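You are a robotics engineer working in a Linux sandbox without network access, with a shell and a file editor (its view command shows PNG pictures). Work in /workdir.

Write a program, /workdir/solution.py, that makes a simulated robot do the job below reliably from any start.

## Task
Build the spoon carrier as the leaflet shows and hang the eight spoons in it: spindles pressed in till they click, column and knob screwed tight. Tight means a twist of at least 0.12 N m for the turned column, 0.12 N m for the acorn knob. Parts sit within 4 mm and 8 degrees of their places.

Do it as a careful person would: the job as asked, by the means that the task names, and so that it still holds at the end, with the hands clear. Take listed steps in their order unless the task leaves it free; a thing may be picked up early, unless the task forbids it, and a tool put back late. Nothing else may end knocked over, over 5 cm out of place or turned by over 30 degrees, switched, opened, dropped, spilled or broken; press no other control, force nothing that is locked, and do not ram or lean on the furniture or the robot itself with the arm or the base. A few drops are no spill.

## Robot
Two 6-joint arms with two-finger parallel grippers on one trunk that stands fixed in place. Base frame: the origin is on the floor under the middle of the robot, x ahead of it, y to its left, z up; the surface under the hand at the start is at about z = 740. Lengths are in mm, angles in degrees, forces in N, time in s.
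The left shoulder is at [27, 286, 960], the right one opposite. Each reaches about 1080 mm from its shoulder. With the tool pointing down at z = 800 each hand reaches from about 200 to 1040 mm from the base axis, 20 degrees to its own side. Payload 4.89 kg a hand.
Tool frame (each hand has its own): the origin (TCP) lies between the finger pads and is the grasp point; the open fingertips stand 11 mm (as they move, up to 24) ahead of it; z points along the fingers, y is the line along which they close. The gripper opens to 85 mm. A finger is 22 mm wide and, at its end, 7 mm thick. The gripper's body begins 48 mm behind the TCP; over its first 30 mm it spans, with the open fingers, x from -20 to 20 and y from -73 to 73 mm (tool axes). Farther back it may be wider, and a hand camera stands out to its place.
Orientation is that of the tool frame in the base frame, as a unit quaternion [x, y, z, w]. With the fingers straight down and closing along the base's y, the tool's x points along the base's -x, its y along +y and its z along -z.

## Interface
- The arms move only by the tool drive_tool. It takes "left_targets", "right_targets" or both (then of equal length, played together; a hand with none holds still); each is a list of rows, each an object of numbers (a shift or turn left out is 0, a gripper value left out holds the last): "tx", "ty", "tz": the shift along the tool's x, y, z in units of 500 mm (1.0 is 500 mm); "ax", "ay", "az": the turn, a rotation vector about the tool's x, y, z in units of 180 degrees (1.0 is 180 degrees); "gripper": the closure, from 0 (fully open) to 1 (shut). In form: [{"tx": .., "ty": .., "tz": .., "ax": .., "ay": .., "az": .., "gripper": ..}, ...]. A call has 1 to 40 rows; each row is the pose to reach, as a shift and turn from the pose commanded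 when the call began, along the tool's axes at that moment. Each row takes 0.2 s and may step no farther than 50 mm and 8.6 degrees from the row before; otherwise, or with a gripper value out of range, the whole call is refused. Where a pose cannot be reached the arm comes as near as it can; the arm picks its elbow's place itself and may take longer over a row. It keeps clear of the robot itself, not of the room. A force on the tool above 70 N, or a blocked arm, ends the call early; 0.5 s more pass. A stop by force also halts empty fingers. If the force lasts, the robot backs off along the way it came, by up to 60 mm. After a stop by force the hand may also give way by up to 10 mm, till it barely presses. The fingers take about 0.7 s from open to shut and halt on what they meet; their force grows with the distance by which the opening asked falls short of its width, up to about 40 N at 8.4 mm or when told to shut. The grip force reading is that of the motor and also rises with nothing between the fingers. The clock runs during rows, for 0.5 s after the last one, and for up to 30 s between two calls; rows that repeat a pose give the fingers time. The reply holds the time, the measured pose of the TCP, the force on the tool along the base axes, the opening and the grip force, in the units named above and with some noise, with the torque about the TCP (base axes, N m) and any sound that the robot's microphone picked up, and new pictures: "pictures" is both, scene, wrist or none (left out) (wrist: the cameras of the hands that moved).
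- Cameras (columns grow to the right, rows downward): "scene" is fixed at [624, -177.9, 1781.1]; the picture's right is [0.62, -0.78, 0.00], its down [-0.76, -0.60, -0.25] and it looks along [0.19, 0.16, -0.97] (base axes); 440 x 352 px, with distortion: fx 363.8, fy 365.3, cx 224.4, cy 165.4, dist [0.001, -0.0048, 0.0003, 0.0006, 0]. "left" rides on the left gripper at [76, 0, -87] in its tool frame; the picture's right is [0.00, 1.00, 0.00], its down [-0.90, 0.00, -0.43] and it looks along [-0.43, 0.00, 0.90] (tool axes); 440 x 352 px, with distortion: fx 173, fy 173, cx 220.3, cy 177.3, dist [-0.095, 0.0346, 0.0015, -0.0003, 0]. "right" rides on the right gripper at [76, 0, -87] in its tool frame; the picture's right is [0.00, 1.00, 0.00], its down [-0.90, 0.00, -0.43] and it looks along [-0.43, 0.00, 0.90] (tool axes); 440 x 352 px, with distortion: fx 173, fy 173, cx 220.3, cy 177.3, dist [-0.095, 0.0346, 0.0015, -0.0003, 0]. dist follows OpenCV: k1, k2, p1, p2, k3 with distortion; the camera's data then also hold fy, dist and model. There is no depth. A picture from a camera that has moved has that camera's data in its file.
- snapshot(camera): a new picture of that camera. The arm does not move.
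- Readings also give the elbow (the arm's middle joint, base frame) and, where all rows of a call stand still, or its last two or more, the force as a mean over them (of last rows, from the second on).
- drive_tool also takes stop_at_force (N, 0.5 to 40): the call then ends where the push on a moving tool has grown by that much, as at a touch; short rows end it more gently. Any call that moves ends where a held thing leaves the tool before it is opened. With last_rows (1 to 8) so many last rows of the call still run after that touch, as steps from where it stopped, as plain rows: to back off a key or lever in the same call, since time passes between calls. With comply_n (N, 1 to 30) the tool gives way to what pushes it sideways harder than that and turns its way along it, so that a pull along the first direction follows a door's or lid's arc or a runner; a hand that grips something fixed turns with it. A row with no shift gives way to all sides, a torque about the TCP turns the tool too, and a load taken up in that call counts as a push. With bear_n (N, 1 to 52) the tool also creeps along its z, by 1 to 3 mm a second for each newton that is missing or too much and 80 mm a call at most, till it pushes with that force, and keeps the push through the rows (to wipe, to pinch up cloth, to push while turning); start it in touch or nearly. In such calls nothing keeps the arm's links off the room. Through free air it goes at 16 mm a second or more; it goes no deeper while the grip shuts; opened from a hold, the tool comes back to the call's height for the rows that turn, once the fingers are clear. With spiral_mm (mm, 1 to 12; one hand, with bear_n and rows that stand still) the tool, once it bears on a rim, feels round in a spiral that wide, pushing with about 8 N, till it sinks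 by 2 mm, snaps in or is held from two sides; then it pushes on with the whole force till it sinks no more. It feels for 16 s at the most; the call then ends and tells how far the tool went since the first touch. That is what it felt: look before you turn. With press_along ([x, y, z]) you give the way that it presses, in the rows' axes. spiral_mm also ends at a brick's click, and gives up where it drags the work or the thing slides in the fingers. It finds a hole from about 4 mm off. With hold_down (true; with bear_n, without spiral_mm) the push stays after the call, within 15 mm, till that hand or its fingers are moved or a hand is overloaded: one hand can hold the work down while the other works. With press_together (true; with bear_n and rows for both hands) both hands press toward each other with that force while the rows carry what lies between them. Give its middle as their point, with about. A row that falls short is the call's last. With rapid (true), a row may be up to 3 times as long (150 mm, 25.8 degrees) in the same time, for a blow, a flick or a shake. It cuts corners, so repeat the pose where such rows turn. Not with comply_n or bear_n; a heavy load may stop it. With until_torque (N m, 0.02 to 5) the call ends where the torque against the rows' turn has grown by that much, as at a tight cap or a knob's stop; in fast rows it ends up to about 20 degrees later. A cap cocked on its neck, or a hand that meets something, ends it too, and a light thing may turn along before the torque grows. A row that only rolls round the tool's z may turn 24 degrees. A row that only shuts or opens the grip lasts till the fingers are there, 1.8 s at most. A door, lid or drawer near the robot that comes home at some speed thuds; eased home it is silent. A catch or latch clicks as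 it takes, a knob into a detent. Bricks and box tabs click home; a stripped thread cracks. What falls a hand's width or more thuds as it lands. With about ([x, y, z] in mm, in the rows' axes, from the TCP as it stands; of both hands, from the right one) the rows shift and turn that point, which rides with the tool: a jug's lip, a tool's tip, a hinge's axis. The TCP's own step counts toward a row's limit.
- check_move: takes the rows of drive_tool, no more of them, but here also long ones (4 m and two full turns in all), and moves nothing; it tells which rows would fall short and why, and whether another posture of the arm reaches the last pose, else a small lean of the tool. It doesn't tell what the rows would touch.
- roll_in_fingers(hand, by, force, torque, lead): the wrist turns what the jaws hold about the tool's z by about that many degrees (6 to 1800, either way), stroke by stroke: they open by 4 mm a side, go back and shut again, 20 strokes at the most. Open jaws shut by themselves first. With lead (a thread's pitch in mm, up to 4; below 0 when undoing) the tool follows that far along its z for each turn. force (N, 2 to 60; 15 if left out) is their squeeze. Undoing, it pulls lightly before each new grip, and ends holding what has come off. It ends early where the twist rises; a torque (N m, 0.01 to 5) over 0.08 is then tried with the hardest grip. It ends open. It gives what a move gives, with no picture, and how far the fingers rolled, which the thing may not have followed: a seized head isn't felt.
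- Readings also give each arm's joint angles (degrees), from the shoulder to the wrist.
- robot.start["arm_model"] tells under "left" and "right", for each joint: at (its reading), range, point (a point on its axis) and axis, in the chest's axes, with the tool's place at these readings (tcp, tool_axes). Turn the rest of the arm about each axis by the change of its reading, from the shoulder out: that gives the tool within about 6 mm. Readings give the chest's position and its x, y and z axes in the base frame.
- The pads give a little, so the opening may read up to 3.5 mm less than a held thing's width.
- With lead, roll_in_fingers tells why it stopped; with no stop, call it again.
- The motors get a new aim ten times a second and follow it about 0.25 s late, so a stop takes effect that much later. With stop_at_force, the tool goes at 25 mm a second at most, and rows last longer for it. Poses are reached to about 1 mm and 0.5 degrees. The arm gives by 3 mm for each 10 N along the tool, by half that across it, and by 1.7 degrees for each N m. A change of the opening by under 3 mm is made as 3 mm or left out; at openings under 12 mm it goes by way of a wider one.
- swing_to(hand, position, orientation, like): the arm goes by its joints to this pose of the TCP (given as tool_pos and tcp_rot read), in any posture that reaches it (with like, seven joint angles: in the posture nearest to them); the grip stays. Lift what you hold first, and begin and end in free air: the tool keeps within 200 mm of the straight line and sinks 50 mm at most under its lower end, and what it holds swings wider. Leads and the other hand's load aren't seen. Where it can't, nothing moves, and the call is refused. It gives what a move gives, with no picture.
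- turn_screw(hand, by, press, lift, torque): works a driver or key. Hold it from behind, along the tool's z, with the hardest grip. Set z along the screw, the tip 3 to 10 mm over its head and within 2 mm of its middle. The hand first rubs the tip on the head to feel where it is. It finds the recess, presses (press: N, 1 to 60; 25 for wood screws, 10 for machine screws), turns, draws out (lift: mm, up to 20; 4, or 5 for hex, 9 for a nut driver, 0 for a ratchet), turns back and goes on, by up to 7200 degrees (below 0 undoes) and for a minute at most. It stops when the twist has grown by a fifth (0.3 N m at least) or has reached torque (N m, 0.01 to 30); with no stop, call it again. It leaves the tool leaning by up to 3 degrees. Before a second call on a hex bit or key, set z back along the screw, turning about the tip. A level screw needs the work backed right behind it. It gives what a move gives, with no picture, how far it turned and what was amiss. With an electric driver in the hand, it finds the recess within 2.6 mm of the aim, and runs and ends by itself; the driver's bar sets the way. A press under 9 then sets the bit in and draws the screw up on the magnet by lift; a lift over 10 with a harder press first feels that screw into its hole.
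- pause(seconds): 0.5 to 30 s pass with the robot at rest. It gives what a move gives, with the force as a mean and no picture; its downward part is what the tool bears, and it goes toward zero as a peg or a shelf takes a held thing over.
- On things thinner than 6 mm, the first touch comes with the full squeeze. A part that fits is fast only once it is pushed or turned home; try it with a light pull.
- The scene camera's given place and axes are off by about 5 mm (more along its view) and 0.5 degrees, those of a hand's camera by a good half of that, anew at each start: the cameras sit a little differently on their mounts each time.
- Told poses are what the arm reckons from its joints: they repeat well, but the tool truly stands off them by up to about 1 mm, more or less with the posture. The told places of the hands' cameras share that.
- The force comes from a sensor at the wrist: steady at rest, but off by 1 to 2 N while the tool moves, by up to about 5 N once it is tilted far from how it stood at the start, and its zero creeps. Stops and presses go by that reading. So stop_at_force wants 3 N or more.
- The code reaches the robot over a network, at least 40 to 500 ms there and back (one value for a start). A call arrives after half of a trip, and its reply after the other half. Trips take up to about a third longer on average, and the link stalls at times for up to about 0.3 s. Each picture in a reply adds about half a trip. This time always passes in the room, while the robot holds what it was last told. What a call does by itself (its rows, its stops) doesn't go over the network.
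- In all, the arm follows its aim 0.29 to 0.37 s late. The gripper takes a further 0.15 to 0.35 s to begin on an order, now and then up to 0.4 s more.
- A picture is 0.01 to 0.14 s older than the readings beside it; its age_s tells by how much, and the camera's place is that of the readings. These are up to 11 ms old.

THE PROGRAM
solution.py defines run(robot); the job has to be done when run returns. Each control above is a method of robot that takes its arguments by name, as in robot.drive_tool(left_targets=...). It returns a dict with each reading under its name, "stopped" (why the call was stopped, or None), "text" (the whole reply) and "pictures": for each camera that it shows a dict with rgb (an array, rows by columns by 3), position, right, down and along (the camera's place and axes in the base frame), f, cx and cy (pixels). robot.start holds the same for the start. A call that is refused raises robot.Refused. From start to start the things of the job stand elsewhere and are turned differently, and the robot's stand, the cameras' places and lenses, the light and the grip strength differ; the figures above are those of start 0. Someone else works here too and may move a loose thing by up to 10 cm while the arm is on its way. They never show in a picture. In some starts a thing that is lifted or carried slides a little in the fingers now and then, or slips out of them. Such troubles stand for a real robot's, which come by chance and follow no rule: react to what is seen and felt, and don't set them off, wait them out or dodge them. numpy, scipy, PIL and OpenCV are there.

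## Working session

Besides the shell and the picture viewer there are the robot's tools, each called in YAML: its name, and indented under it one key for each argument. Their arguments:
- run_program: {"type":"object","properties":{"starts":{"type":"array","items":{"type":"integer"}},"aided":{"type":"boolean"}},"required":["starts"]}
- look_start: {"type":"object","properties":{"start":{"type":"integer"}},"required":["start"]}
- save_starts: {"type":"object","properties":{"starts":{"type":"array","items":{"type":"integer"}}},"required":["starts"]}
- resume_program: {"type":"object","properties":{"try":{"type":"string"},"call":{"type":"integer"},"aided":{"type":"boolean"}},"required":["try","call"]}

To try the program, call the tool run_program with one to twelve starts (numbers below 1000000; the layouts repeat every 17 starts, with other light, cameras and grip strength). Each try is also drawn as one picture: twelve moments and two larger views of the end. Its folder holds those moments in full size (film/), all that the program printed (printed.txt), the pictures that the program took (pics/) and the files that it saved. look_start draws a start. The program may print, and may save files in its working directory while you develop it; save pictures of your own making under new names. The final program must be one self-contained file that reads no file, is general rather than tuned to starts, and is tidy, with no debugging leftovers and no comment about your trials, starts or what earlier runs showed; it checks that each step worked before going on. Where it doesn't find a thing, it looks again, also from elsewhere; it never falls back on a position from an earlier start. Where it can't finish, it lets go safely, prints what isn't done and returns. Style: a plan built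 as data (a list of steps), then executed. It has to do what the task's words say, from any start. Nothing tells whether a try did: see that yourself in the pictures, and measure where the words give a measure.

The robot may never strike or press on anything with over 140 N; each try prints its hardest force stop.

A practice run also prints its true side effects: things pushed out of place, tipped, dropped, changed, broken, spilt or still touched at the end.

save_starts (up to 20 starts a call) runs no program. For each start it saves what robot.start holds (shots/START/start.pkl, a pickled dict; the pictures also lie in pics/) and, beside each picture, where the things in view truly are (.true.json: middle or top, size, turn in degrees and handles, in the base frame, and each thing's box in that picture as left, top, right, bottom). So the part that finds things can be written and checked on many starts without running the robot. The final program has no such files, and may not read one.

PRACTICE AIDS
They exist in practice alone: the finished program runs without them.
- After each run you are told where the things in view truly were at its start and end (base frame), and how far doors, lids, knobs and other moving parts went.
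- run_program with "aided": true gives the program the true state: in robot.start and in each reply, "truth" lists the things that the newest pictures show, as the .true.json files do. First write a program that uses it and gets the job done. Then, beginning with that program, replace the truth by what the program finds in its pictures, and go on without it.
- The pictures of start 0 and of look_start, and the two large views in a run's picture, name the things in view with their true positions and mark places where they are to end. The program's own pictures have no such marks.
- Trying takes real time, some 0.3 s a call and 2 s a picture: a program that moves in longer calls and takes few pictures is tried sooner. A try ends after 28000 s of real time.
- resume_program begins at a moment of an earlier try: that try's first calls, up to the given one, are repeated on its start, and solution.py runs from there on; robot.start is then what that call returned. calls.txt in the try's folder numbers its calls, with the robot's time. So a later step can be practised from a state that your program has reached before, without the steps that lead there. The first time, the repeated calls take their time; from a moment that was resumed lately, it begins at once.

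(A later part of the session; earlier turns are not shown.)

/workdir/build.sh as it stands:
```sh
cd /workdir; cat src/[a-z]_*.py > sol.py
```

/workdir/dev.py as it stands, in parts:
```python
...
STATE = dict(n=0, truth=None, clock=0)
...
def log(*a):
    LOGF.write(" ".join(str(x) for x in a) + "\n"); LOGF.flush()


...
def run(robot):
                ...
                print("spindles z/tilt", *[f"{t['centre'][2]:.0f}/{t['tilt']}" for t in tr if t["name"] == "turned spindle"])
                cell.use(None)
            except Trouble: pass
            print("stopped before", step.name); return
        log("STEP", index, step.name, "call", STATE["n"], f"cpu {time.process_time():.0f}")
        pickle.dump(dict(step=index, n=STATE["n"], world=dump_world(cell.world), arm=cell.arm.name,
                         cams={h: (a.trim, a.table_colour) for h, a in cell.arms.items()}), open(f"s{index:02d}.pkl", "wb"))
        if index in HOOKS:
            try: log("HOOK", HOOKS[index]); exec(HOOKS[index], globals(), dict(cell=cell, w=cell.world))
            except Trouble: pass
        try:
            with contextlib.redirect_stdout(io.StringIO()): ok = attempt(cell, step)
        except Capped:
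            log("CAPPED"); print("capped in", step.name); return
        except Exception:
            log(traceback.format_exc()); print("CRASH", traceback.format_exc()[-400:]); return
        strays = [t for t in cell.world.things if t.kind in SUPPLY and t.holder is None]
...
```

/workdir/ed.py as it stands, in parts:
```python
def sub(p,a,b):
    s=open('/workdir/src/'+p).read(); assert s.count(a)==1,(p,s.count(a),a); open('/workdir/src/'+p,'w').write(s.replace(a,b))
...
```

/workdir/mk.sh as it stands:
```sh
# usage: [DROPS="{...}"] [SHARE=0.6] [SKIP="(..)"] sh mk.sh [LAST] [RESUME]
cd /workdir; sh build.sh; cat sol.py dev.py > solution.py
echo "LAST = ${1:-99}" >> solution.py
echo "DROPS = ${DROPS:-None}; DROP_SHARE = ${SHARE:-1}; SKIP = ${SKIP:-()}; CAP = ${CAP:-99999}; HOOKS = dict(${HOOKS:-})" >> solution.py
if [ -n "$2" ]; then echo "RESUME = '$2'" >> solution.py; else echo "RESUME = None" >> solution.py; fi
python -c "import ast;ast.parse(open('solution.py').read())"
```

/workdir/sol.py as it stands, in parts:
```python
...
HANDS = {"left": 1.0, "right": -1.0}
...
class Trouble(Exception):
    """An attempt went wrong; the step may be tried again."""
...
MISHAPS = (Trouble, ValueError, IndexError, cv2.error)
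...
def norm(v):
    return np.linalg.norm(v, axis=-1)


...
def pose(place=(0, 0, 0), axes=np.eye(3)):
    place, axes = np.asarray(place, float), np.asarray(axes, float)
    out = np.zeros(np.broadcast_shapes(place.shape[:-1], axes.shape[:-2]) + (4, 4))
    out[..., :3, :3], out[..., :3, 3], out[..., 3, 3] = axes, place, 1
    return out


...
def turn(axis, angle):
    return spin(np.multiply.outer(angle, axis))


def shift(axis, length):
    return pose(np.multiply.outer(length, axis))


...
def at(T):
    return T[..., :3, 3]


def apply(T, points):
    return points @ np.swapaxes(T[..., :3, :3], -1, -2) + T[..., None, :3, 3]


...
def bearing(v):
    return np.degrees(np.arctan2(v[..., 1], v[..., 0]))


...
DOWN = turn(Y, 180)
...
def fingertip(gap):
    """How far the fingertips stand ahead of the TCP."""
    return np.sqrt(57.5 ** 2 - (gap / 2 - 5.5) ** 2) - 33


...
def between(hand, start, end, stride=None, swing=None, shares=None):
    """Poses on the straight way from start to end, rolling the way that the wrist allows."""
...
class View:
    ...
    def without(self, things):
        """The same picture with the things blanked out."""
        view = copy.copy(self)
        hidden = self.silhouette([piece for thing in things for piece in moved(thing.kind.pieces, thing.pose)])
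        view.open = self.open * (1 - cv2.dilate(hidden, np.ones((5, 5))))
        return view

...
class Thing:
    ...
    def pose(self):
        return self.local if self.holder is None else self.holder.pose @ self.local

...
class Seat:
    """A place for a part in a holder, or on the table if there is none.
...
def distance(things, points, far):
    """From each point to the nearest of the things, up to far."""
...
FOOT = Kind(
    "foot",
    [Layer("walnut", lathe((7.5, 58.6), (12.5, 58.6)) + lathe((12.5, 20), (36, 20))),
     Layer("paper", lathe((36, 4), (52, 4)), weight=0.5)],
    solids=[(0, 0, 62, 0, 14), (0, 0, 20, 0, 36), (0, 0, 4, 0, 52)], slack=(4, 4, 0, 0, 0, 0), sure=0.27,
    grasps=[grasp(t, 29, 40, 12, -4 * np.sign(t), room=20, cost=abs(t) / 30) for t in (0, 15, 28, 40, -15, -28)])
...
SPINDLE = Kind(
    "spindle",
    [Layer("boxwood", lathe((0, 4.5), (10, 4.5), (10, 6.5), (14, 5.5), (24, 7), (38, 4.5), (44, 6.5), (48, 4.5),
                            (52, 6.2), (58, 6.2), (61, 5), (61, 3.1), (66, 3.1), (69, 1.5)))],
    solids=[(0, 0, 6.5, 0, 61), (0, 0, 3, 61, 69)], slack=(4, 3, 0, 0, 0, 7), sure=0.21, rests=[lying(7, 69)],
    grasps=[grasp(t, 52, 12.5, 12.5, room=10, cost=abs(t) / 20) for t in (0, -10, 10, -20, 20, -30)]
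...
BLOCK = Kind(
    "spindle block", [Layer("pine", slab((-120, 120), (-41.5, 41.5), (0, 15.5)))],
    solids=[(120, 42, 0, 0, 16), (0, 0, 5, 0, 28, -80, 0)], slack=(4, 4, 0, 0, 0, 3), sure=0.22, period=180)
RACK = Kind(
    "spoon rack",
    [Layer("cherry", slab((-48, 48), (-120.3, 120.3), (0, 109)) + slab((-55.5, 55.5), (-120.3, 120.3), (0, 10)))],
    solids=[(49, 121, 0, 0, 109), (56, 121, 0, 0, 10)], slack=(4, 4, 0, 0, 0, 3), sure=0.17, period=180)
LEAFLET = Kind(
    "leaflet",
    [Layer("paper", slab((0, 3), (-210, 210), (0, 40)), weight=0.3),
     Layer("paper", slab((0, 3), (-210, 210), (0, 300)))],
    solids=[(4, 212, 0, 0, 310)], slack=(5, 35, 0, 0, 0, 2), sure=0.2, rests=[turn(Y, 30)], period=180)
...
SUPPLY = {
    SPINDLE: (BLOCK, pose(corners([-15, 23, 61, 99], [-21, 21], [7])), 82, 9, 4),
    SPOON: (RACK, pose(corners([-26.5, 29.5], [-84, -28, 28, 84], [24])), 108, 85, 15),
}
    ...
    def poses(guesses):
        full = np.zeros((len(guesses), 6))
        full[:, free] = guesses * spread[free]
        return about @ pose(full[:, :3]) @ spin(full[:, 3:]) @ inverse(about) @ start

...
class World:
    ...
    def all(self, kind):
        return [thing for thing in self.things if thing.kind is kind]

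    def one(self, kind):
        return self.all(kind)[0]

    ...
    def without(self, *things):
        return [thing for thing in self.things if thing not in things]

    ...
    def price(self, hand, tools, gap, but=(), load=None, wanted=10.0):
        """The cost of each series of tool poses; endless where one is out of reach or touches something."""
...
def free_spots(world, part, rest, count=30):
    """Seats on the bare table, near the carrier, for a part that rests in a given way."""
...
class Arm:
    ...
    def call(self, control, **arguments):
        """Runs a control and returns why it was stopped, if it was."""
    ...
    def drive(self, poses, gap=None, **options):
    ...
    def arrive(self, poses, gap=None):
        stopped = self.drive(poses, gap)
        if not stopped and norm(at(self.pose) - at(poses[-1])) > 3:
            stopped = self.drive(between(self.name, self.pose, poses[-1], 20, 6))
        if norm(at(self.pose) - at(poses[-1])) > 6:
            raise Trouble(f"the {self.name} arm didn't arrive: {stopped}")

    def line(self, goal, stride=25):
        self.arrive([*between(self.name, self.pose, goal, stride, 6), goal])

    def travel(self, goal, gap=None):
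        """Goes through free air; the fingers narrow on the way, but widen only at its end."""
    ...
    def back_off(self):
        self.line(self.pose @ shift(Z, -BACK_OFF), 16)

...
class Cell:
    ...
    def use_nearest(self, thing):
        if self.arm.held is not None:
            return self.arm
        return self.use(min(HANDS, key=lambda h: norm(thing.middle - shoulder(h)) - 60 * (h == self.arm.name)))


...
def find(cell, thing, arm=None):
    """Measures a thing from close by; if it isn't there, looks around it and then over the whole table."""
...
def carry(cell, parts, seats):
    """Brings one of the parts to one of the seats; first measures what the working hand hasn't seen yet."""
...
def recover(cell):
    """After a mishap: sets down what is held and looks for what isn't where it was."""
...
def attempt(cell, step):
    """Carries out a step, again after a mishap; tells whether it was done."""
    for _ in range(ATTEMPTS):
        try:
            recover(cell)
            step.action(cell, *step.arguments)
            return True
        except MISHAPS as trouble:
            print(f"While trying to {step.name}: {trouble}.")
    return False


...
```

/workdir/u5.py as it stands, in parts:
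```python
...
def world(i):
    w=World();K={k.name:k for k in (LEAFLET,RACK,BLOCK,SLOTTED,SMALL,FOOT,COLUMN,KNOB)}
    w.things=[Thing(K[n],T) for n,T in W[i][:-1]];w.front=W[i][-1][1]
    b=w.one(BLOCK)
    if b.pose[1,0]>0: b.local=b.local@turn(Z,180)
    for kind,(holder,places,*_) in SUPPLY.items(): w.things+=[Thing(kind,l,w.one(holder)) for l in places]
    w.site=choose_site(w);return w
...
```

resume_program:
  try: "050_start161"
  call: 247
  aided: true

```text
start 161: the program ran to its end; ended at 667 s after 5 calls; force stops 0; side effects: sc spindle7 is still touched; picture: runs/053_start161/film.png
truly, at the start (base frame, mm): round foot middle [947.0, 19.0, 766.0], turned -78.0 degrees; slotted wheel middle [717.0, 314.0, 751.0], turned 153.0 degrees; small wheel middle [715.0, 41.0, 751.0], turned 37.0 degrees; boxwood spoon middle [776.0, -198.0, 829.0], turned -71.0 degrees; boxwood spoon middle [794.0, -251.0, 829.0], turned -71.0 degrees; boxwood spoon middle [812.0, -304.0, 829.0], turned -71.0 degrees; boxwood spoon middle [830.0, -357.0, 829.0], turned -71.0 degrees; boxwood spoon middle [829.0, -179.0, 829.0], turned -71.0 degrees; boxwood spoon middle [847.0, -232.0, 829.0], turned -71.0 degrees; boxwood spoon middle [865.0, -285.0, 829.0], turned -71.0 degrees; boxwood spoon middle [883.0, -338.0, 829.0], turned -71.0 degrees; turned column middle [1004.0, 239.0, 755.0], turned -24.0 degrees; acorn knob middle [737.0, -75.0, 753.0], turned -42.0 degrees; turned spindle middle [903.0, 264.0, 781.0], turned -94.0 degrees; turned spindle middle [901.0, 227.0, 781.0], turned -94.0 degrees; turned spindle middle [899.0, 189.0, 781.0], turned -94.0 degrees
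truly, at the end (base frame, mm): round foot middle [709.0, 47.0, 777.0], turned -33.0 degrees; slotted wheel middle [692.0, 54.0, 876.0], turned 51.0 degrees; small wheel middle [696.0, -375.0, 751.0], turned -6.0 degrees; boxwood spoon middle [776.0, -198.0, 829.0], turned -71.0 degrees; boxwood spoon middle [794.0, -251.0, 829.0], turned -71.0 degrees; boxwood spoon middle [812.0, -304.0, 829.0], turned -71.0 degrees; boxwood spoon middle [830.0, -357.0, 829.0], turned -71.0 degrees; boxwood spoon middle [829.0, -179.0, 829.0], turned -71.0 degrees; boxwood spoon middle [847.0, -232.0, 829.0], turned -71.0 degrees; boxwood spoon middle [865.0, -285.0, 829.0], turned -71.0 degrees; boxwood spoon middle [883.0, -338.0, 829.0], turned -71.0 degrees; turned column middle [693.0, 54.0, 874.0], turned 23.0 degrees; acorn knob middle [845.0, -50.0, 759.0], turned -71.0 degrees; turned spindle middle [903.0, 264.0, 781.0], turned -94.0 degrees; turned spindle middle [901.0, 227.0, 781.0], turned -94.0 degrees; turned spindle middle [899.0, 189.0, 781.0], turned -94.0 degrees
```

```bash
cd /workdir; cat runs/053_start161/log.txt | cut -c1-170 | head -50
```

```text
STEP 5 press in spindle 1 call 222 cpu 0
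HOOK arm=cell.arm
log(cell.arm.reply['text'])
arm.drive([shift(Z,3)@arm.pose]*3)
arm.line(shift(Z,20)@arm.pose,6)
arm.drive([arm.pose]*4)
arm.look()
raise SystemExit
clock: 661.6
left_tool_pos: [724.3, 46.1, 889.0]
left_tcp_rot: [0.213, 0.973, -0.022, 0.086]
left_wrist_force: [0.5, -0.7, 15.4]
left_ft_torque: [0.08, -0.12, 0.04]
left_finger_gap: 12.9
left_finger_force: 38.7
left_joint angles: [18.8, 38.2, 0.0, 79.9, 128.2, 88.5, -5.9]
left_elbow: [307.1, 329.1, 1294.0]
right_tool_pos: [429.7, -520.0, 1061.0]
right_tcp_rot: [0.0, 1.0, 0.0, 0.002]
right_wrist_force: [-0.6, 0.0, 0.0]
right_ft_torque: [-0.02, -0.09, -0.01]
right_finger_gap: 42.9
right_finger_force: 0.1
right_joint angles: [-35.7, -17.7, 0.0, 116.8, 99.4, 89.9, -35.7]
right_elbow: [-41.2, -338.9, 1364.9]
left joints allow a turn about the tool's z of: [170.0, -180.0]
chest position: [-0.5, -0.0, 960.0]
chest axes: [[1.0, 0.0, 0.0003], [0.0, 1.0, 0.0], [-0.0003, 0.0, 1.0]]
  223 663s l drive 3  [724.3  46.2 889. ] lean10 F [ 1.9 -1.6  9.6] Tz0.04 gap 12.9
  224 664s l drive 5  [722.7  46.6 902.1] lean10 F [-1.4 -0.5 -7.6] Tz0.01 gap 12.9
  225 666s l drive 1  [724.5  46.7 911.8] lean10 F [-0.9 -0.7 -6. ] Tz0.01 gap 12.9
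  226 667s l drive 4  [724.5  46.5 911.9] lean10 F [-0.1 -0.8 -5.1] Tz0.03 gap 12.9
  227 look
```

```bash
cd /workdir; cat > tmp/hook.py <<'EOF'
[(5, "globals()['press0']=press\nglobals()['press']=lambda arm,f: arm.clicked if f==(20,32,44) else press0(arm,f)")]
EOF
HOOKS="$(cat tmp/hook.py)" sh mk.sh 14 /workdir/runs/050_start161/s05.pkl
```

```text
(no output)
```

resume_program:
  try: "050_start161"
  call: 222
  aided: true

```text
start 161: the program ran to its end; ended at 1450 s after 370 calls; force stops 0; side effects: none; picture: runs/054_start161/film.png
truly, at the start (base frame, mm): round foot middle [947.0, 19.0, 766.0], turned -78.0 degrees; slotted wheel middle [717.0, 314.0, 751.0], turned 153.0 degrees; small wheel middle [715.0, 41.0, 751.0], turned 37.0 degrees; boxwood spoon middle [776.0, -198.0, 829.0], turned -71.0 degrees; boxwood spoon middle [794.0, -251.0, 829.0], turned -71.0 degrees; boxwood spoon middle [812.0, -304.0, 829.0], turned -71.0 degrees; boxwood spoon middle [830.0, -357.0, 829.0], turned -71.0 degrees; boxwood spoon middle [829.0, -179.0, 829.0], turned -71.0 degrees; boxwood spoon middle [847.0, -232.0, 829.0], turned -71.0 degrees; boxwood spoon middle [865.0, -285.0, 829.0], turned -71.0 degrees; boxwood spoon middle [883.0, -338.0, 829.0], turned -71.0 degrees; turned column middle [1004.0, 239.0, 755.0], turned -24.0 degrees; acorn knob middle [737.0, -75.0, 753.0], turned -42.0 degrees; turned spindle middle [903.0, 264.0, 781.0], turned -94.0 degrees; turned spindle middle [901.0, 227.0, 781.0], turned -94.0 degrees; turned spindle middle [899.0, 189.0, 781.0], turned -94.0 degrees
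truly, at the end (base frame, mm): round foot middle [690.0, 44.0, 766.0], turned -40.0 degrees; slotted wheel middle [690.0, 44.0, 865.0], turned 36.0 degrees; small wheel middle [690.0, 44.0, 927.0], turned 36.0 degrees; boxwood spoon middle [776.0, -198.0, 829.0], turned -71.0 degrees; boxwood spoon middle [794.0, -251.0, 829.0], turned -71.0 degrees; boxwood spoon middle [812.0, -304.0, 829.0], turned -71.0 degrees; boxwood spoon middle [830.0, -357.0, 829.0], turned -71.0 degrees; boxwood spoon middle [829.0, -179.0, 829.0], turned -71.0 degrees; boxwood spoon middle [847.0, -232.0, 829.0], turned -71.0 degrees; boxwood spoon middle [865.0, -285.0, 829.0], turned -71.0 degrees; boxwood spoon middle [883.0, -338.0, 829.0], turned -71.0 degrees; turned column middle [690.0, 44.0, 865.0], turned 17.0 degrees; acorn knob middle [690.0, 44.0, 958.0], turned -58.0 degrees; turned spindle middle [669.0, 9.0, 890.0], turned -114.0 degrees; turned spindle middle [711.0, 79.0, 890.0], turned -168.0 degrees; turned spindle middle [700.0, 4.0, 890.0], turned -160.0 degrees
spindles z/tilt 890/0 890/0 890/0
stopped before hang spoon 1
```

```bash
cd /workdir; grep "^STEP\|^PICK\|HEARD\|^TROUBLE\|^SETTLE\|bear_n': [235]\|^FIND spindle [0-9]\|TWIST" runs/054_start161/log.txt | sed -e "s/, 'press_along[^}]*}//" -e "s/STOP.*HEARD/HEARD/" | cut -c1-150
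```

```text
STEP 5 press in spindle 1 call 222 cpu 0
PICK spindle left grasp 1 [939.3 148.1 781.5] -> [729.4  42.5 854.5] slotted wheel
SETTLE True [ 0.9 -0.   0.7]
TROUBLE the fingers slid down the spindle before it clicked < <module> run attempt press_in mount carry place
FIND spindle 0.73 moved [0.3 0.4 0. ] 0.8deg err [-169.8 -144.4  108. ] tilt 0/0
  257 661s l drive 7 {'bear_n': 20 [730.4  44.4 939.7] lean0 F [-0.4 -0.2 19.5] Tz0.02 gap 5.6
  259 664s l drive 7 {'bear_n': 35 [732.3  44.  938.7] lean1 F [ 1.9 -0.8 34.8] Tz0.02 gap 5.6 HEARD snap
STEP 6 press in spindle 2 call 263 cpu 8
PICK spindle left grasp 0 [899.7 188.6 781.5] -> [709.7  20.1 854.5] slotted wheel
SETTLE True [ 0.3 -0.6  0.4]
TROUBLE the fingers slid down the spindle before it clicked < <module> run attempt press_in mount carry place
FIND spindle 0.71 moved [0.2 0.2 0. ] 0.8deg err [ 0.2  0.2 -2. ] tilt 0/0
  294 724s l drive 7 {'bear_n': 20 [711.9  18.6 938.8] lean1 F [ 1.6 -4.  19.3] Tz0.02 gap 5.9 HEARD snap
STEP 7 press in spindle 3 call 298 cpu 14
PICK spindle left grasp 0 [897.4 150.7 781.5] -> [725.2  77.4 854.5] slotted wheel
SETTLE True [0.8 0.1 1. ]
TROUBLE the fingers slid down the spindle before it clicked < <module> run attempt press_in mount carry place
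FIND spindle 0.71 moved [-0.2  1.   0. ] 1.2deg err [14.4 58.2 -1. ] tilt 0/0
  329 780s l drive 7 {'bear_n': 20 [725.9  77.9 939.5] lean1 F [-0.6  0.  19.6] Tz0.01 gap 5.9
  331 783s l drive 7 {'bear_n': 35 [727.7  78.1 938.5] lean1 F [ 0.8  1.2 34.7] Tz0.00 gap 5.9 HEARD snap
STEP 8 press in spindle 4 call 335 cpu 18
PICK spindle left grasp 0 [904.3 264.5 781.5] -> [679.5  15.8 854.5] slotted wheel
SETTLE True [0.7 0.1 1.2]
TROUBLE the fingers slid down the spindle before it clicked < <module> run attempt press_in mount carry place
FIND spindle 0.76 moved [0.5 1.  0. ] 0.2deg err [-0.1  0.1 -2. ] tilt 0/0
  366 844s l drive 7 {'bear_n': 20 [679.   13.6 938.9] lean1 F [-1.9 -4.2 18.4] Tz0.01 gap 5.9 HEARD snap
STEP 9 press in spindle 5 call 370 cpu 24
PICK spindle left grasp 0 [902.  226.5 781.5] -> [698.4  96.6 854.5] slotted wheel
SETTLE True [ 1.1  0.2 -2. ]
TROUBLE the fingers slid down the spindle before it clicked < <module> run attempt press_in mount carry place
FIND spindle 0.72 moved [ 1.1 -1.4  0. ] 2.5deg err [-0.1  1.4 -2. ] tilt 0/0
  404 924s l drive 7 {'bear_n': 20 [703.4  97.7 939. ] lean0 F [ 0.4  5.8 20.3] Tz0.00 gap 5.9 HEARD snap
STEP 10 press in spindle 6 call 408 cpu 29
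PICK spindle left grasp 1 [944.  224.  781.5] -> [653.6  36.1 854.5] slotted wheel
SETTLE True [-4.  -2.5 -1. ]
TROUBLE the fingers slid down the spindle before it clicked < <module> run attempt press_in mount carry place
FIND spindle 0.77 moved [-0.5 -3.7  0. ] 8.5deg err [-20.8  23.6  -1. ] tilt 0/0
  442 1001s l drive 7 {'bear_n': 20 [651.2  32.2 938.9] lean0 F [-5.6 -1.4 20.6] Tz0.01 gap 5.9 HEARD snap
STEP 11 press in spindle 7 call 446 cpu 33
PICK spindle left grasp 1 [941.6 186.  781.5] -> [677.8  86.1 854.5] slotted wheel
SETTLE True [-3.5 -0.2 -1.5]
TROUBLE the fingers slid down the spindle before it clicked < <module> run attempt press_in mount carry place
FIND spindle 0.77 moved [-1.3 -1.1  0. ] 0.5deg err [-31.4   3.3  -1. ] tilt 0/0
  480 1078s l drive 7 {'bear_n': 20 [677.1  85.3 939.4] lean0 F [-0.7  0.1 18.8] Tz0.02 gap 5.9
  482 1081s l drive 7 {'bear_n': 35 [676.9  87.3 938.9] lean1 F [-4.6  7.7 35.1] Tz-0.03 gap 5.9 HEARD snap
STEP 12 press in spindle 8 call 486 cpu 37
PICK spindle left grasp 3 [946.3 261.9 781.5] -> [652.9  64.3 854.5] slotted wheel
SETTLE True [-3.7  2.6  0.5]
TROUBLE the fingers slid down the spindle before it clicked < <module> run attempt press_in mount carry place
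FIND spindle 0.75 moved [0.7 1.4 0. ] 3.2deg err [-56.9 -13.6  -1. ] tilt 0/0
  520 1159s l drive 7 {'bear_n': 20 [652.9  66.5 938.8] lean1 F [-4.8  2.7 20.2] Tz0.00 gap 5.6 HEARD snap
STEP 13 set the small wheel onto the spindles call 524 cpu 41
PICK small wheel right grasp 0 [ 696.4 -375.6  751. ] -> [690.   43.  915.5] slotted wheel
SETTLE True [-1.4  0.9  0.9]
STEP 14 screw the knob tight call 549 cpu 43
PICK knob right grasp 0 [844.5 -51.  759. ] -> [688.9  43.1 947. ] foot
SETTLE True [-0.5  1.3 -0.6]
TWIST True
```

```bash
cd /workdir; CAP=2800 sh mk.sh 12 /workdir/runs/050_start161/s12.pkl
```

```text
(no output)
```

resume_program:
  try: "050_start161"
  call: 668
  aided: true

```text
start 161: the program ran to its end; ended at 1670 s after 39 calls; force stops 2, the hardest at 84 N; side effects: none; picture: runs/055_start161/film.png
truly, at the start (base frame, mm): round foot middle [947.0, 19.0, 766.0], turned -78.0 degrees; slotted wheel middle [717.0, 314.0, 751.0], turned 153.0 degrees; small wheel middle [715.0, 41.0, 751.0], turned 37.0 degrees; boxwood spoon middle [776.0, -198.0, 829.0], turned -71.0 degrees; boxwood spoon middle [794.0, -251.0, 829.0], turned -71.0 degrees; boxwood spoon middle [812.0, -304.0, 829.0], turned -71.0 degrees; boxwood spoon middle [830.0, -357.0, 829.0], turned -71.0 degrees; boxwood spoon middle [829.0, -179.0, 829.0], turned -71.0 degrees; boxwood spoon middle [847.0, -232.0, 829.0], turned -71.0 degrees; boxwood spoon middle [865.0, -285.0, 829.0], turned -71.0 degrees; boxwood spoon middle [883.0, -338.0, 829.0], turned -71.0 degrees; turned column middle [1004.0, 239.0, 755.0], turned -24.0 degrees; acorn knob middle [737.0, -75.0, 753.0], turned -42.0 degrees; turned spindle middle [903.0, 264.0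, 781.0], turned -94.0 degrees; turned spindle middle [901.0, 227.0, 781.0], turned -94.0 degrees; turned spindle middle [899.0, 189.0, 781.0], turned -94.0 degrees
truly, at the end (base frame, mm): round foot middle [949.0, 224.0, 766.0], turned -54.0 degrees; slotted wheel middle [949.0, 224.0, 865.0], turned 36.0 degrees; small wheel middle [696.0, -375.0, 751.0], turned -6.0 degrees; boxwood spoon middle [776.0, -198.0, 829.0], turned -71.0 degrees; boxwood spoon middle [794.0, -251.0, 829.0], turned -71.0 degrees; boxwood spoon middle [812.0, -304.0, 829.0], turned -71.0 degrees; boxwood spoon middle [830.0, -357.0, 829.0], turned -71.0 degrees; boxwood spoon middle [829.0, -179.0, 829.0], turned -71.0 degrees; boxwood spoon middle [847.0, -232.0, 829.0], turned -71.0 degrees; boxwood spoon middle [865.0, -285.0, 829.0], turned -71.0 degrees; boxwood spoon middle [883.0, -338.0, 829.0], turned -71.0 degrees; turned column middle [949.0, 224.0, 865.0], turned 3.0 degrees; acorn knob middle [845.0, -50.0, 759.0], turned -71.0 degrees; turned spindle middle [656.0, 289.0, 746.0], turned 170.0 degrees; turned spindle middle [814.0, 227.0, 762.0], turned 129.0 degrees; turned spindle middle [836.0, 189.0, 762.0], turned 152.0 degrees
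NOT DONE press in spindle 8
```

```bash
cd /workdir; grep "^STEP\|^PICK\|HEARD\|^TROUBLE\|^SETTLE\|^DRAG\|^FIND spindle [0-9]\|stop_at_force': 20" runs/055_start161/log.txt | sed -e "s/, 'press_along[^}]*}//" -e "s/STOP.*HEARD/HEARD/" | cut -c1-130
```

```text
STEP 12 press in spindle 8 call 668 cpu 1
DRAG spindle [1096.9  159.7  747. ]
TROUBLE the left arm didn't arrive: None < mount carry make_way drag2 drag line arrive
DRAG spindle [1096.9  159.7  747. ]
TROUBLE the left arm didn't arrive: None < mount carry make_way drag2 drag travel arrive
DRAG spindle [1096.9  159.7  747. ]
TROUBLE the left arm didn't arrive: None < mount carry make_way drag2 drag line arrive
DRAG spindle [1096.9  159.7  747. ]
TROUBLE the left arm didn't arrive: None < mount carry make_way drag2 drag line arrive
DRAG spindle [1096.9  159.7  747. ]
TROUBLE the left arm didn't arrive: None < mount carry make_way drag2 drag line arrive
DRAG spindle [1096.9  159.7  747. ]
TROUBLE the left arm didn't arrive: None < mount carry make_way drag2 drag line arrive
DRAG spindle [1096.9  159.7  747. ]
TROUBLE the left arm didn't arrive: None < mount carry make_way drag2 drag line arrive
DRAG spindle [1096.9  159.7  747. ]
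TROUBLE the left arm didn't arrive: None < mount carry make_way drag2 drag line arrive
DRAG spindle [1096.9  159.7  747. ]
TROUBLE the left arm didn't arrive: None < mount carry make_way drag2 drag line arrive
DRAG spindle [1096.9  159.7  747. ]
TROUBLE the left arm didn't arrive: None < mount carry make_way drag2 drag line arrive
```

```bash
cd /workdir; head -20 runs/055_start161/log.txt | cut -c1-200
```

```text
STEP 12 press in spindle 8 call 668 cpu 1
DRAG spindle [1096.9  159.7  747. ]
  669 1530s l drive 21  [1004.5  183.2  826. ] lean41 F [-2.2 -0.9 -1.3] Tz0.05 gap 0.0
     TEXT ['hardest press of base, trunk or arm so far=72 N', 'stops so far=6, the hardest at 84 N']
  670 1532s l drive 6  [1061.4  196.2  815.7] lean42 F [-1.7  0.6 -2.1] Tz0.02 gap 0.0
     TEXT ['hardest press of base, trunk or arm so far=72 N', 'stops so far=6, the hardest at 84 N']
  671 1534s l drive 5  [1089.5  191.6  802.2] lean43 F [-11.3  15.8  27.1] Tz-0.44 gap 0.0
     TEXT ['hardest press of base, trunk or arm so far=72 N', 'stops so far=6, the hardest at 84 N']
  672 1535s l drive 2  [1092.2  192.2  799.4] lean43 F [-13.3  31.4  50.8] Tz-0.64 gap 0.0
     TEXT ['hardest press of base, trunk or arm so far=72 N', 'stops so far=6, the hardest at 84 N']
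TROUBLE the left arm didn't arrive: None < mount carry make_way drag2 drag line arrive
DRAG spindle [1096.9  159.7  747. ]
  673 1546s l drive 2  [1062.   179.   790.7] lean45 F [11.2 -3.8 14.7] Tz0.33 gap 0.0
     TEXT ['hardest press of base, trunk or arm so far=72 N', 'stops so far=6, the hardest at 84 N']
  674 1547s l drive 2  [1057.8  196.3  799.2] lean38 F [-0.9 -1.  -8.1] Tz0.13 gap 0.0
     TEXT ['hardest press of base, trunk or arm so far=72 N', 'stops so far=6, the hardest at 84 N']
TROUBLE the left arm didn't arrive: None < mount carry make_way drag2 drag travel arrive
DRAG spindle [1096.9  159.7  747. ]
  675 1558s l drive 2  [1061.5  196.5  817. ] lean42 F [-1.3 -0.8 -7.3] Tz0.11 gap 0.0
     TEXT ['hardest press of base, trunk or arm so far=72 N', 'stops so far=6, the hardest at 84 N']
```

View /workdir/runs/055_start161/film.png

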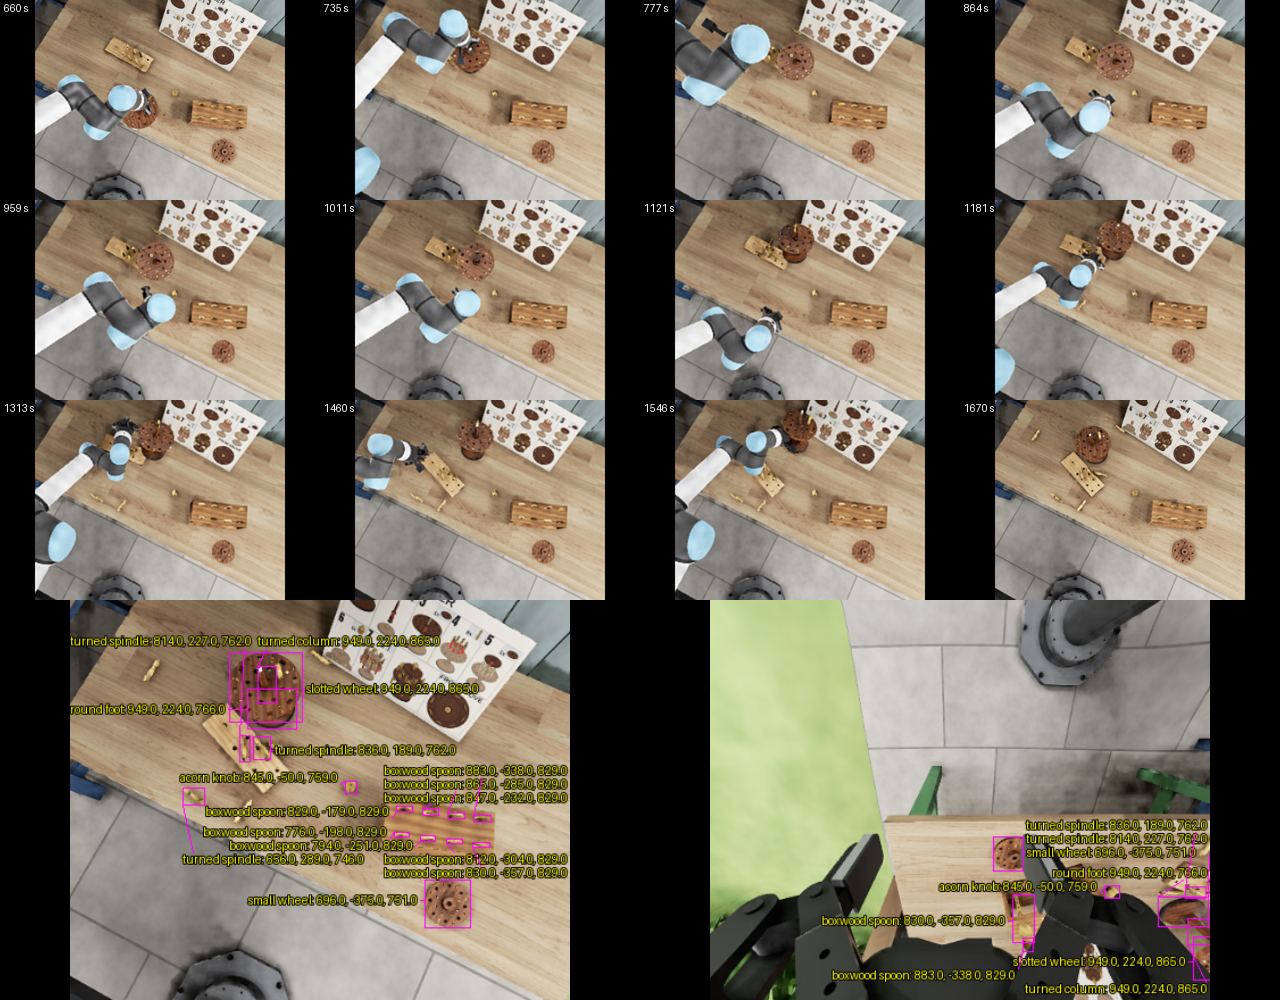

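```bash
cd /workdir; grep -h "^TROUBLE" runs/03[2-9]_*/log.txt runs/04*/log.txt runs/050*/log.txt | sed -e 's/ <.*//' -e 's/: .*//' | sort | uniq -c | sort -rn; grep -l "didn't arrive" runs/03[2-9]_*/log.txt runs/04*/log.txt runs/050*/log.txt; cat runs/042*/printed.txt | sed -e 's/While trying to//' | sort | uniq -c | sort -rn | head -30
```

```text
    103 TROUBLE the spindle slipped out of the fingers
     97 TROUBLE the spoon slipped out of the fingers
     25 TROUBLE the spoon wasn't found
     21 TROUBLE the spindle wasn't found
     18 TROUBLE the knob slipped out of the fingers
     18 TROUBLE no hand gets at the spoon
     16 TROUBLE no hand gets at the spindle
     15 TROUBLE the knob wasn't found
     14 TROUBLE the slotted wheel slipped out of the fingers
     13 TROUBLE the spoon didn't go into its place
     12 TROUBLE the small wheel slipped out of the fingers
     12 TROUBLE the column slipped out of the fingers
     11 TROUBLE the spindle didn't get to its place
     11 TROUBLE the foot slipped out of the fingers
     11 TROUBLE the fingers didn't close properly on the spindle
      9 TROUBLE the spindle block wasn't found
      8 TROUBLE the fingers didn't close properly on the spoon
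      7 TROUBLE the spindle didn't go into its place
      5 TROUBLE too little of the table was seen to calibrate a camera
      5 TROUBLE the spindle isn't where it was
      5 TROUBLE the fingers met something on their way to the spindle
      5 TROUBLE the column didn't get tight
      4 TROUBLE the slotted wheel wasn't found
      3 TROUBLE the fingers didn't close properly on the slotted wheel
      2 TROUBLE the spindle block isn't where it was
      2 TROUBLE the slotted wheel isn't where it was
      1 TROUBLE the spoon rack isn't where it was
      1 TROUBLE the small wheel isn't where it was
      1 TROUBLE the right arm didn't arrive
      1 TROUBLE the left arm didn't arrive
      1 TROUBLE the knob isn't where it was
      1 TROUBLE the knob didn't go into its place
      1 TROUBLE the knob didn't get tight
      1 TROUBLE the foot isn't where it was
      1 TROUBLE the fingers didn't close properly on the small wheel
      1 TROUBLE the fingers didn't close properly on the knob
      1 TROUBLE the fingers didn't close properly on the foot
      1 TROUBLE the column didn't go into its place
      1 TROUBLE the carrier isn't where it was
      1 TROUBLE a pose is out of reach
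runs/032_start88/log.txt
runs/032_start93/log.txt
     11 The carrier is built and the eight spoons hang in it.
     10  hang spoon 8: no way was found to take a spoon to its place.
      1 Not done: hang spoon 8.
      1  stand the knob ready: the knob isn't where it was.
      1  slide the slotted wheel onto the column: the fingers didn't close properly on the slotted wheel.
      1  set the small wheel onto the spindles: the small wheel slipped out of the fingers.
      1  set the foot where both hands reach it: the small wheel slipped out of the fingers.
```

```bash
cd /workdir; cat > tmp/e.py <<'EOF'
from ed import *
sub('g_arm.py','''        stopped = self.drive(poses, gap)
        if not stopped and norm(at(self.pose) - at(poses[-1])) > 3:
            stopped = self.drive(between(self.name, self.pose, poses[-1], 20, 6))
        if norm(at(self.pose) - at(poses[-1])) > 6:
            raise Trouble(f"the {self.name} arm didn't arrive: {stopped}")
''','''        """Follows poses to their end; if it is held up, it goes back a little and doubts what stands near."""
        way = np.array([self.pose, *poses])
        if not self.drive(poses, gap) and norm(at(self.pose) - at(way[-1])) > 3:
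            self.drive(between(self.name, self.pose, way[-1], 20, 6))
        if norm(at(self.pose) - at(way[-1])) > 6:
            for thing in map(self.world.one, (RACK, BLOCK, FOOT) if self.world.things else ()):
                thing.lost |= thing.holder is None and bool(norm(thing.middle - at(self.pose)) < 350)
            reached = norm(at(way) - at(self.pose)).argmin()
            self.drive(between(self.name, self.pose, way[max(reached - 3, 0)], 20, 6))
            raise Trouble(f"the {self.name} arm was held up on its way")
''')
EOF
python tmp/e.py
cat >> dev.py <<'EOF'


def roll_test(cell, count):
    """practice only: lays spindles down, rolls them against the leaflet and fetches them back"""
    w = cell.world; rng = np.random.default_rng(3)
    for i in range(count):
        try:
            part = [p for p in w.all(SPINDLE) if p.holder is not None][0]
            leaf = w.one(LEAFLET).pose; yaw = bearing(leaf[:3, 0]); ahead = turn(Z, yaw)[:3, 0]
            seats = []
            for side in rng.permutation(np.arange(-190, 191, 20)):
                for back in (90, 120, 150):
                    T = pose(at(leaf) + side * leaf[:3, 1] - back * ahead) @ turn(Z, yaw + 90) @ SPINDLE.rests[0]
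                    way = np.concatenate([apply(pose(k * ahead) @ T, SPINDLE.points) for k in np.arange(-40, back - 30, 10)])
                    if distance(w.without(part), way, 30).min() > 20: seats.append(Seat(None, T))
            side = HANDS["left" if i % 2 == 0 else "right"]
            seats = sorted(seats, key=lambda s: -side * at(s.pose)[1] + rng.uniform(0, 250))[:8]
            carry(cell, [part], seats); find(cell, part)
            arm = cell.use_nearest(part)
            tools = pose(part.middle * (1, 1, 0) + 744 * Z - 22 * ahead) @ turn(Z, yaw) @ turn(Y, -35) @ DOWN @ shift(Z, -fingertip(0) - 5) @ turn(Z, [0, 90, 180, 270])
            cost = w.price(arm.name, np.stack([tools, tools @ shift(Z, -45), pose(35 * ahead) @ tools], 1), 0, [part])
            tool = tools[cost.argmin()]
            arm.travel(tool @ shift(Z, -45), 0); arm.line(tool); arm.drive([pose(38 * ahead) @ tool] * 2); arm.back_off()
            arm.call("pause", seconds=5)
            part.local = pose(50 * ahead) @ part.local; part.lost = True
            find(cell, part)
            log("ROLLED to", part.middle, "gap to leaflet", round(float((at(leaf) - part.middle) @ ahead)), "n", STATE["n"])
            t0 = STATE["clock"]
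            for k in range(3):
                try:
                    recover(cell); carry(cell, [part], w.seats(SUPPLY, SPINDLE) if 0 else free_spots(w, part, SPINDLE.rests[0], 10)); break
                except MISHAPS: pass
            log("FETCHED", part.middle, "drags", part.drags, "time", round(STATE["clock"] - t0)); print("fetched", part.middle, "drags", part.drags)
        except MISHAPS as e:
            log("TESTFAIL", e)
EOF
SKIP="(1,2,3,4,5)" CAP=3000 HOOKS="[(6,'cell.world.site=np.array([700.,0,740]);roll_test(cell,3);raise Capped')]" sh mk.sh 6; sed -i 's/            try: log("HOOK", HOOKS\[index\]); exec(HOOKS\[index\], globals(), dict(cell=cell, w=cell.world))/&\n            except Capped: print("hook ended"); return/' dev.py;  SKIP="(1,2,3,4,5)" CAP=3000 HOOKS="[(6,'cell.world.site=np.array([700.,0,740]);roll_test(cell,3);raise Capped')]" sh mk.sh 6; export OMP_NUM_THREADS=1; python sigcheck.py | grep -v " top$"; awk 'length>120' sol.py; python fake.py 5 | cut -c1-100; grep -n -A4 'log("HOOK"' solution.py
```

```text
5 OK [692.  16.] 2068s 66pics cpu37 sma>:l0/0/0 foo>:l5/0/0 kno>:l8/0/0 col:l5/3/0 slo:l0/0/0 spi:l0
2020:            try: log("HOOK", HOOKS[index]); exec(HOOKS[index], globals(), dict(cell=cell, w=cell.world))
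2021-            except Capped: print("hook ended"); return
2022-            except Trouble: pass
2023-        try:
2024-            with contextlib.redirect_stdout(io.StringIO()): ok = attempt(cell, step)
```

run_program:
  starts: [161,5003,5010,5014]
  aided: true

```text
start 161: the program ran to its end; ended at 392 s after 185 calls; force stops 0; side effects: sc rack is still touched; picture: runs/056_start161/film.png
truly, at the start (base frame, mm): round foot middle [947.0, 19.0, 766.0], turned -78.0 degrees; slotted wheel middle [717.0, 314.0, 751.0], turned 153.0 degrees; small wheel middle [715.0, 41.0, 751.0], turned 37.0 degrees; boxwood spoon middle [776.0, -198.0, 829.0], turned -71.0 degrees; boxwood spoon middle [794.0, -251.0, 829.0], turned -71.0 degrees; boxwood spoon middle [812.0, -304.0, 829.0], turned -71.0 degrees; boxwood spoon middle [830.0, -357.0, 829.0], turned -71.0 degrees; boxwood spoon middle [829.0, -179.0, 829.0], turned -71.0 degrees; boxwood spoon middle [847.0, -232.0, 829.0], turned -71.0 degrees; boxwood spoon middle [865.0, -285.0, 829.0], turned -71.0 degrees; boxwood spoon middle [883.0, -338.0, 829.0], turned -71.0 degrees; turned column middle [1004.0, 239.0, 755.0], turned -24.0 degrees; acorn knob middle [737.0, -75.0, 753.0], turned -42.0 degrees; turned spindle middle [903.0, 264.0, 781.0], turned -94.0 degrees; turned spindle middle [901.0, 227.0, 781.0], turned -94.0 degrees; turned spindle middle [899.0, 189.0, 781.0], turned -94.0 degrees
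truly, at the end (base frame, mm): round foot middle [947.0, 19.0, 766.0], turned -78.0 degrees; slotted wheel middle [717.0, 314.0, 751.0], turned 153.0 degrees; small wheel middle [715.0, 41.0, 751.0], turned 37.0 degrees; boxwood spoon middle [757.0, -220.0, 829.0], turned -63.0 degrees; boxwood spoon middle [782.0, -270.0, 829.0], turned -63.0 degrees; boxwood spoon middle [807.0, -319.0, 829.0], turned -63.0 degrees; boxwood spoon middle [832.0, -369.0, 829.0], turned -63.0 degrees; boxwood spoon middle [805.0, -194.0, 829.0], turned -63.0 degrees; boxwood spoon middle [830.0, -244.0, 829.0], turned -61.0 degrees; boxwood spoon middle [855.0, -294.0, 829.0], turned -63.0 degrees; boxwood spoon middle [881.0, -344.0, 829.0], turned -63.0 degrees; turned column middle [1004.0, 239.0, 755.0], turned -24.0 degrees; acorn knob middle [737.0, -75.0, 753.0], turned -42.0 degrees; turned spindle middle [796.0, 175.0, 746.0], turned 135.0 degrees; turned spindle middle [931.0, -136.0, 746.0], turned -4.0 degrees; turned spindle middle [899.0, 188.0, 781.0], turned -93.0 degrees
fetched [795.4 175.3 746.9] drags 0
hook ended

start 5003: the program ran to its end; ended at 490 s after 205 calls; force stops 0; side effects: none; picture: runs/056_start5003/film.png
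truly, at the start (base frame, mm): round foot middle [927.0, -17.0, 766.0], turned -26.0 degrees; slotted wheel middle [745.0, 382.0, 751.0], turned -99.0 degrees; small wheel middle [763.0, 3.0, 751.0], turned -169.0 degrees; boxwood spoon middle [742.0, -187.0, 829.0], turned -63.0 degrees; boxwood spoon middle [767.0, -237.0, 829.0], turned -63.0 degrees; boxwood spoon middle [792.0, -287.0, 829.0], turned -63.0 degrees; boxwood spoon middle [817.0, -337.0, 829.0], turned -63.0 degrees; boxwood spoon middle [792.0, -162.0, 829.0], turned -63.0 degrees; boxwood spoon middle [817.0, -212.0, 829.0], turned -63.0 degrees; boxwood spoon middle [842.0, -262.0, 829.0], turned -63.0 degrees; boxwood spoon middle [867.0, -312.0, 829.0], turned -63.0 degrees; turned column middle [912.0, 408.0, 755.0], turned 81.0 degrees; acorn knob middle [724.0, 228.0, 753.0], turned 84.0 degrees; turned spindle middle [873.0, 275.0, 781.0], turned -99.0 degrees; turned spindle middle [867.0, 238.0, 781.0], turned -99.0 degrees; turned spindle middle [861.0, 200.0, 781.0], turned -99.0 degrees
truly, at the end (base frame, mm): round foot middle [927.0, -17.0, 766.0], turned -26.0 degrees; slotted wheel middle [745.0, 382.0, 751.0], turned -99.0 degrees; small wheel middle [763.0, 3.0, 751.0], turned -169.0 degrees; boxwood spoon middle [603.0, -325.0, 829.0], turned -18.0 degrees; boxwood spoon middle [655.0, -343.0, 829.0], turned -18.0 degrees; boxwood spoon middle [708.0, -361.0, 829.0], turned -18.0 degrees; boxwood spoon middle [761.0, -378.0, 829.0], turned -18.0 degrees; boxwood spoon middle [620.0, -273.0, 829.0], turned -18.0 degrees; boxwood spoon middle [672.0, -289.0, 829.0], turned -16.0 degrees; boxwood spoon middle [725.0, -309.0, 829.0], turned -18.0 degrees; boxwood spoon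 middle [778.0, -326.0, 829.0], turned -18.0 degrees; turned column middle [912.0, 408.0, 755.0], turned 81.0 degrees; turned spindle middle [921.0, -182.0, 746.0], turned 178.0 degrees; turned spindle middle [867.0, 238.0, 781.0], turned -99.0 degrees; turned spindle middle [861.0, 200.0, 781.0], turned -99.0 degrees; turned spindle middle [855.0, 163.0, 781.0], turned -99.0 degrees
fetched [ 795.3 -199.8  747.4] drags 2
hook ended

start 5010: the program ran to its end; ended at 389 s after 176 calls; force stops 0; side effects: none; picture: runs/056_start5010/film.png
truly, at the start (base frame, mm): round foot middle [886.0, 68.0, 766.0], turned -116.0 degrees; slotted wheel middle [701.0, 472.0, 751.0], turned 34.0 degrees; small wheel middle [697.0, 217.0, 751.0], turned 71.0 degrees; boxwood spoon middle [828.0, -126.0, 829.0], turned -107.0 degrees; boxwood spoon middle [812.0, -180.0, 829.0], turned -107.0 degrees; boxwood spoon middle [796.0, -233.0, 829.0], turned -107.0 degrees; boxwood spoon middle [780.0, -287.0, 829.0], turned -107.0 degrees; boxwood spoon middle [882.0, -142.0, 829.0], turned -107.0 degrees; boxwood spoon middle [865.0, -196.0, 829.0], turned -107.0 degrees; boxwood spoon middle [849.0, -249.0, 829.0], turned -107.0 degrees; boxwood spoon middle [833.0, -303.0, 829.0], turned -107.0 degrees; turned column middle [1059.0, 303.0, 755.0], turned 140.0 degrees; acorn knob middle [980.0, -101.0, 753.0], turned -42.0 degrees; turned spindle middle [884.0, 365.0, 781.0], turned -89.0 degrees; turned spindle middle [885.0, 327.0, 781.0], turned -89.0 degrees; turned spindle middle [885.0, 289.0, 781.0], turned -89.0 degrees
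truly, at the end (base frame, mm): round foot middle [886.0, 68.0, 766.0], turned -116.0 degrees; slotted wheel middle [701.0, 472.0, 751.0], turned 34.0 degrees; small wheel middle [697.0, 217.0, 751.0], turned 71.0 degrees; boxwood spoon middle [828.0, -126.0, 829.0], turned -107.0 degrees; boxwood spoon middle [812.0, -180.0, 829.0], turned -107.0 degrees; boxwood spoon middle [796.0, -233.0, 829.0], turned -107.0 degrees; boxwood spoon middle [780.0, -287.0, 829.0], turned -107.0 degrees; boxwood spoon middle [882.0, -142.0, 829.0], turned -107.0 degrees; boxwood spoon middle [865.0, -196.0, 829.0], turned -107.0 degrees; boxwood spoon middle [849.0, -249.0, 829.0], turned -107.0 degrees; boxwood spoon middle [833.0, -303.0, 829.0], turned -107.0 degrees; turned column middle [1059.0, 303.0, 755.0], turned 140.0 degrees; acorn knob middle [980.0, -101.0, 753.0], turned -42.0 degrees; turned spindle middle [885.0, 327.0, 781.0], turned -89.0 degrees; turned spindle middle [885.0, 289.0, 781.0], turned -89.0 degrees; turned spindle middle [886.0, 251.0, 781.0], turned -89.0 degrees
fetched [794.8 300.5 747.5] drags 0
fetched [794.8 174.2 747. ] drags 0
hook ended

start 5014: the program ran to its end; ended at 502 s after 238 calls; force stops 0; side effects: none; picture: runs/056_start5014/film.png
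truly, at the start (base frame, mm): round foot middle [715.0, -196.0, 766.0], turned -84.0 degrees; slotted wheel middle [706.0, 359.0, 751.0], turned -103.0 degrees; small wheel middle [680.0, 125.0, 751.0], turned 21.0 degrees; boxwood spoon middle [828.0, -233.0, 829.0], turned -90.0 degrees; boxwood spoon middle [828.0, -289.0, 829.0], turned -90.0 degrees; boxwood spoon middle [828.0, -345.0, 829.0], turned -90.0 degrees; boxwood spoon middle [828.0, -401.0, 829.0], turned -90.0 degrees; boxwood spoon middle [884.0, -233.0, 829.0], turned -90.0 degrees; boxwood spoon middle [884.0, -289.0, 829.0], turned -90.0 degrees; boxwood spoon middle [884.0, -345.0, 829.0], turned -90.0 degrees; boxwood spoon middle [884.0, -401.0, 829.0], turned -90.0 degrees; turned column middle [855.0, 353.0, 771.0], turned 129.0 degrees; acorn knob middle [871.0, -120.0, 753.0], turned -69.0 degrees; turned spindle middle [888.0, 301.0, 781.0], turned -81.0 degrees; turned spindle middle [894.0, 264.0, 781.0], turned -81.0 degrees; turned spindle middle [900.0, 226.0, 781.0], turned -81.0 degrees
truly, at the end (base frame, mm): round foot middle [715.0, -196.0, 766.0], turned -84.0 degrees; slotted wheel middle [706.0, 359.0, 751.0], turned -103.0 degrees; small wheel middle [680.0, 125.0, 751.0], turned 21.0 degrees; boxwood spoon middle [828.0, -233.0, 829.0], turned -90.0 degrees; boxwood spoon middle [828.0, -289.0, 829.0], turned -90.0 degrees; boxwood spoon middle [828.0, -345.0, 829.0], turned -90.0 degrees; boxwood spoon middle [828.0, -401.0, 829.0], turned -90.0 degrees; boxwood spoon middle [884.0, -233.0, 829.0], turned -90.0 degrees; boxwood spoon middle [884.0, -289.0, 829.0], turned -90.0 degrees; boxwood spoon middle [884.0, -345.0, 829.0], turned -90.0 degrees; boxwood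 spoon middle [884.0, -401.0, 829.0], turned -90.0 degrees; turned column middle [856.0, 356.0, 771.0], turned 75.0 degrees; acorn knob middle [871.0, -120.0, 753.0], turned -69.0 degrees; turned spindle middle [871.0, 1.0, 746.0], turned -179.0 degrees; turned spindle middle [820.0, 101.0, 746.0], turned -135.0 degrees; turned spindle middle [900.0, 226.0, 781.0], turned -81.0 degrees
fetched [870.4   0.2 747.1] drags 0
fetched [819.6 200.5 747. ] drags 0
fetched [820.6 100.4 747.6] drags 0
hook ended
```

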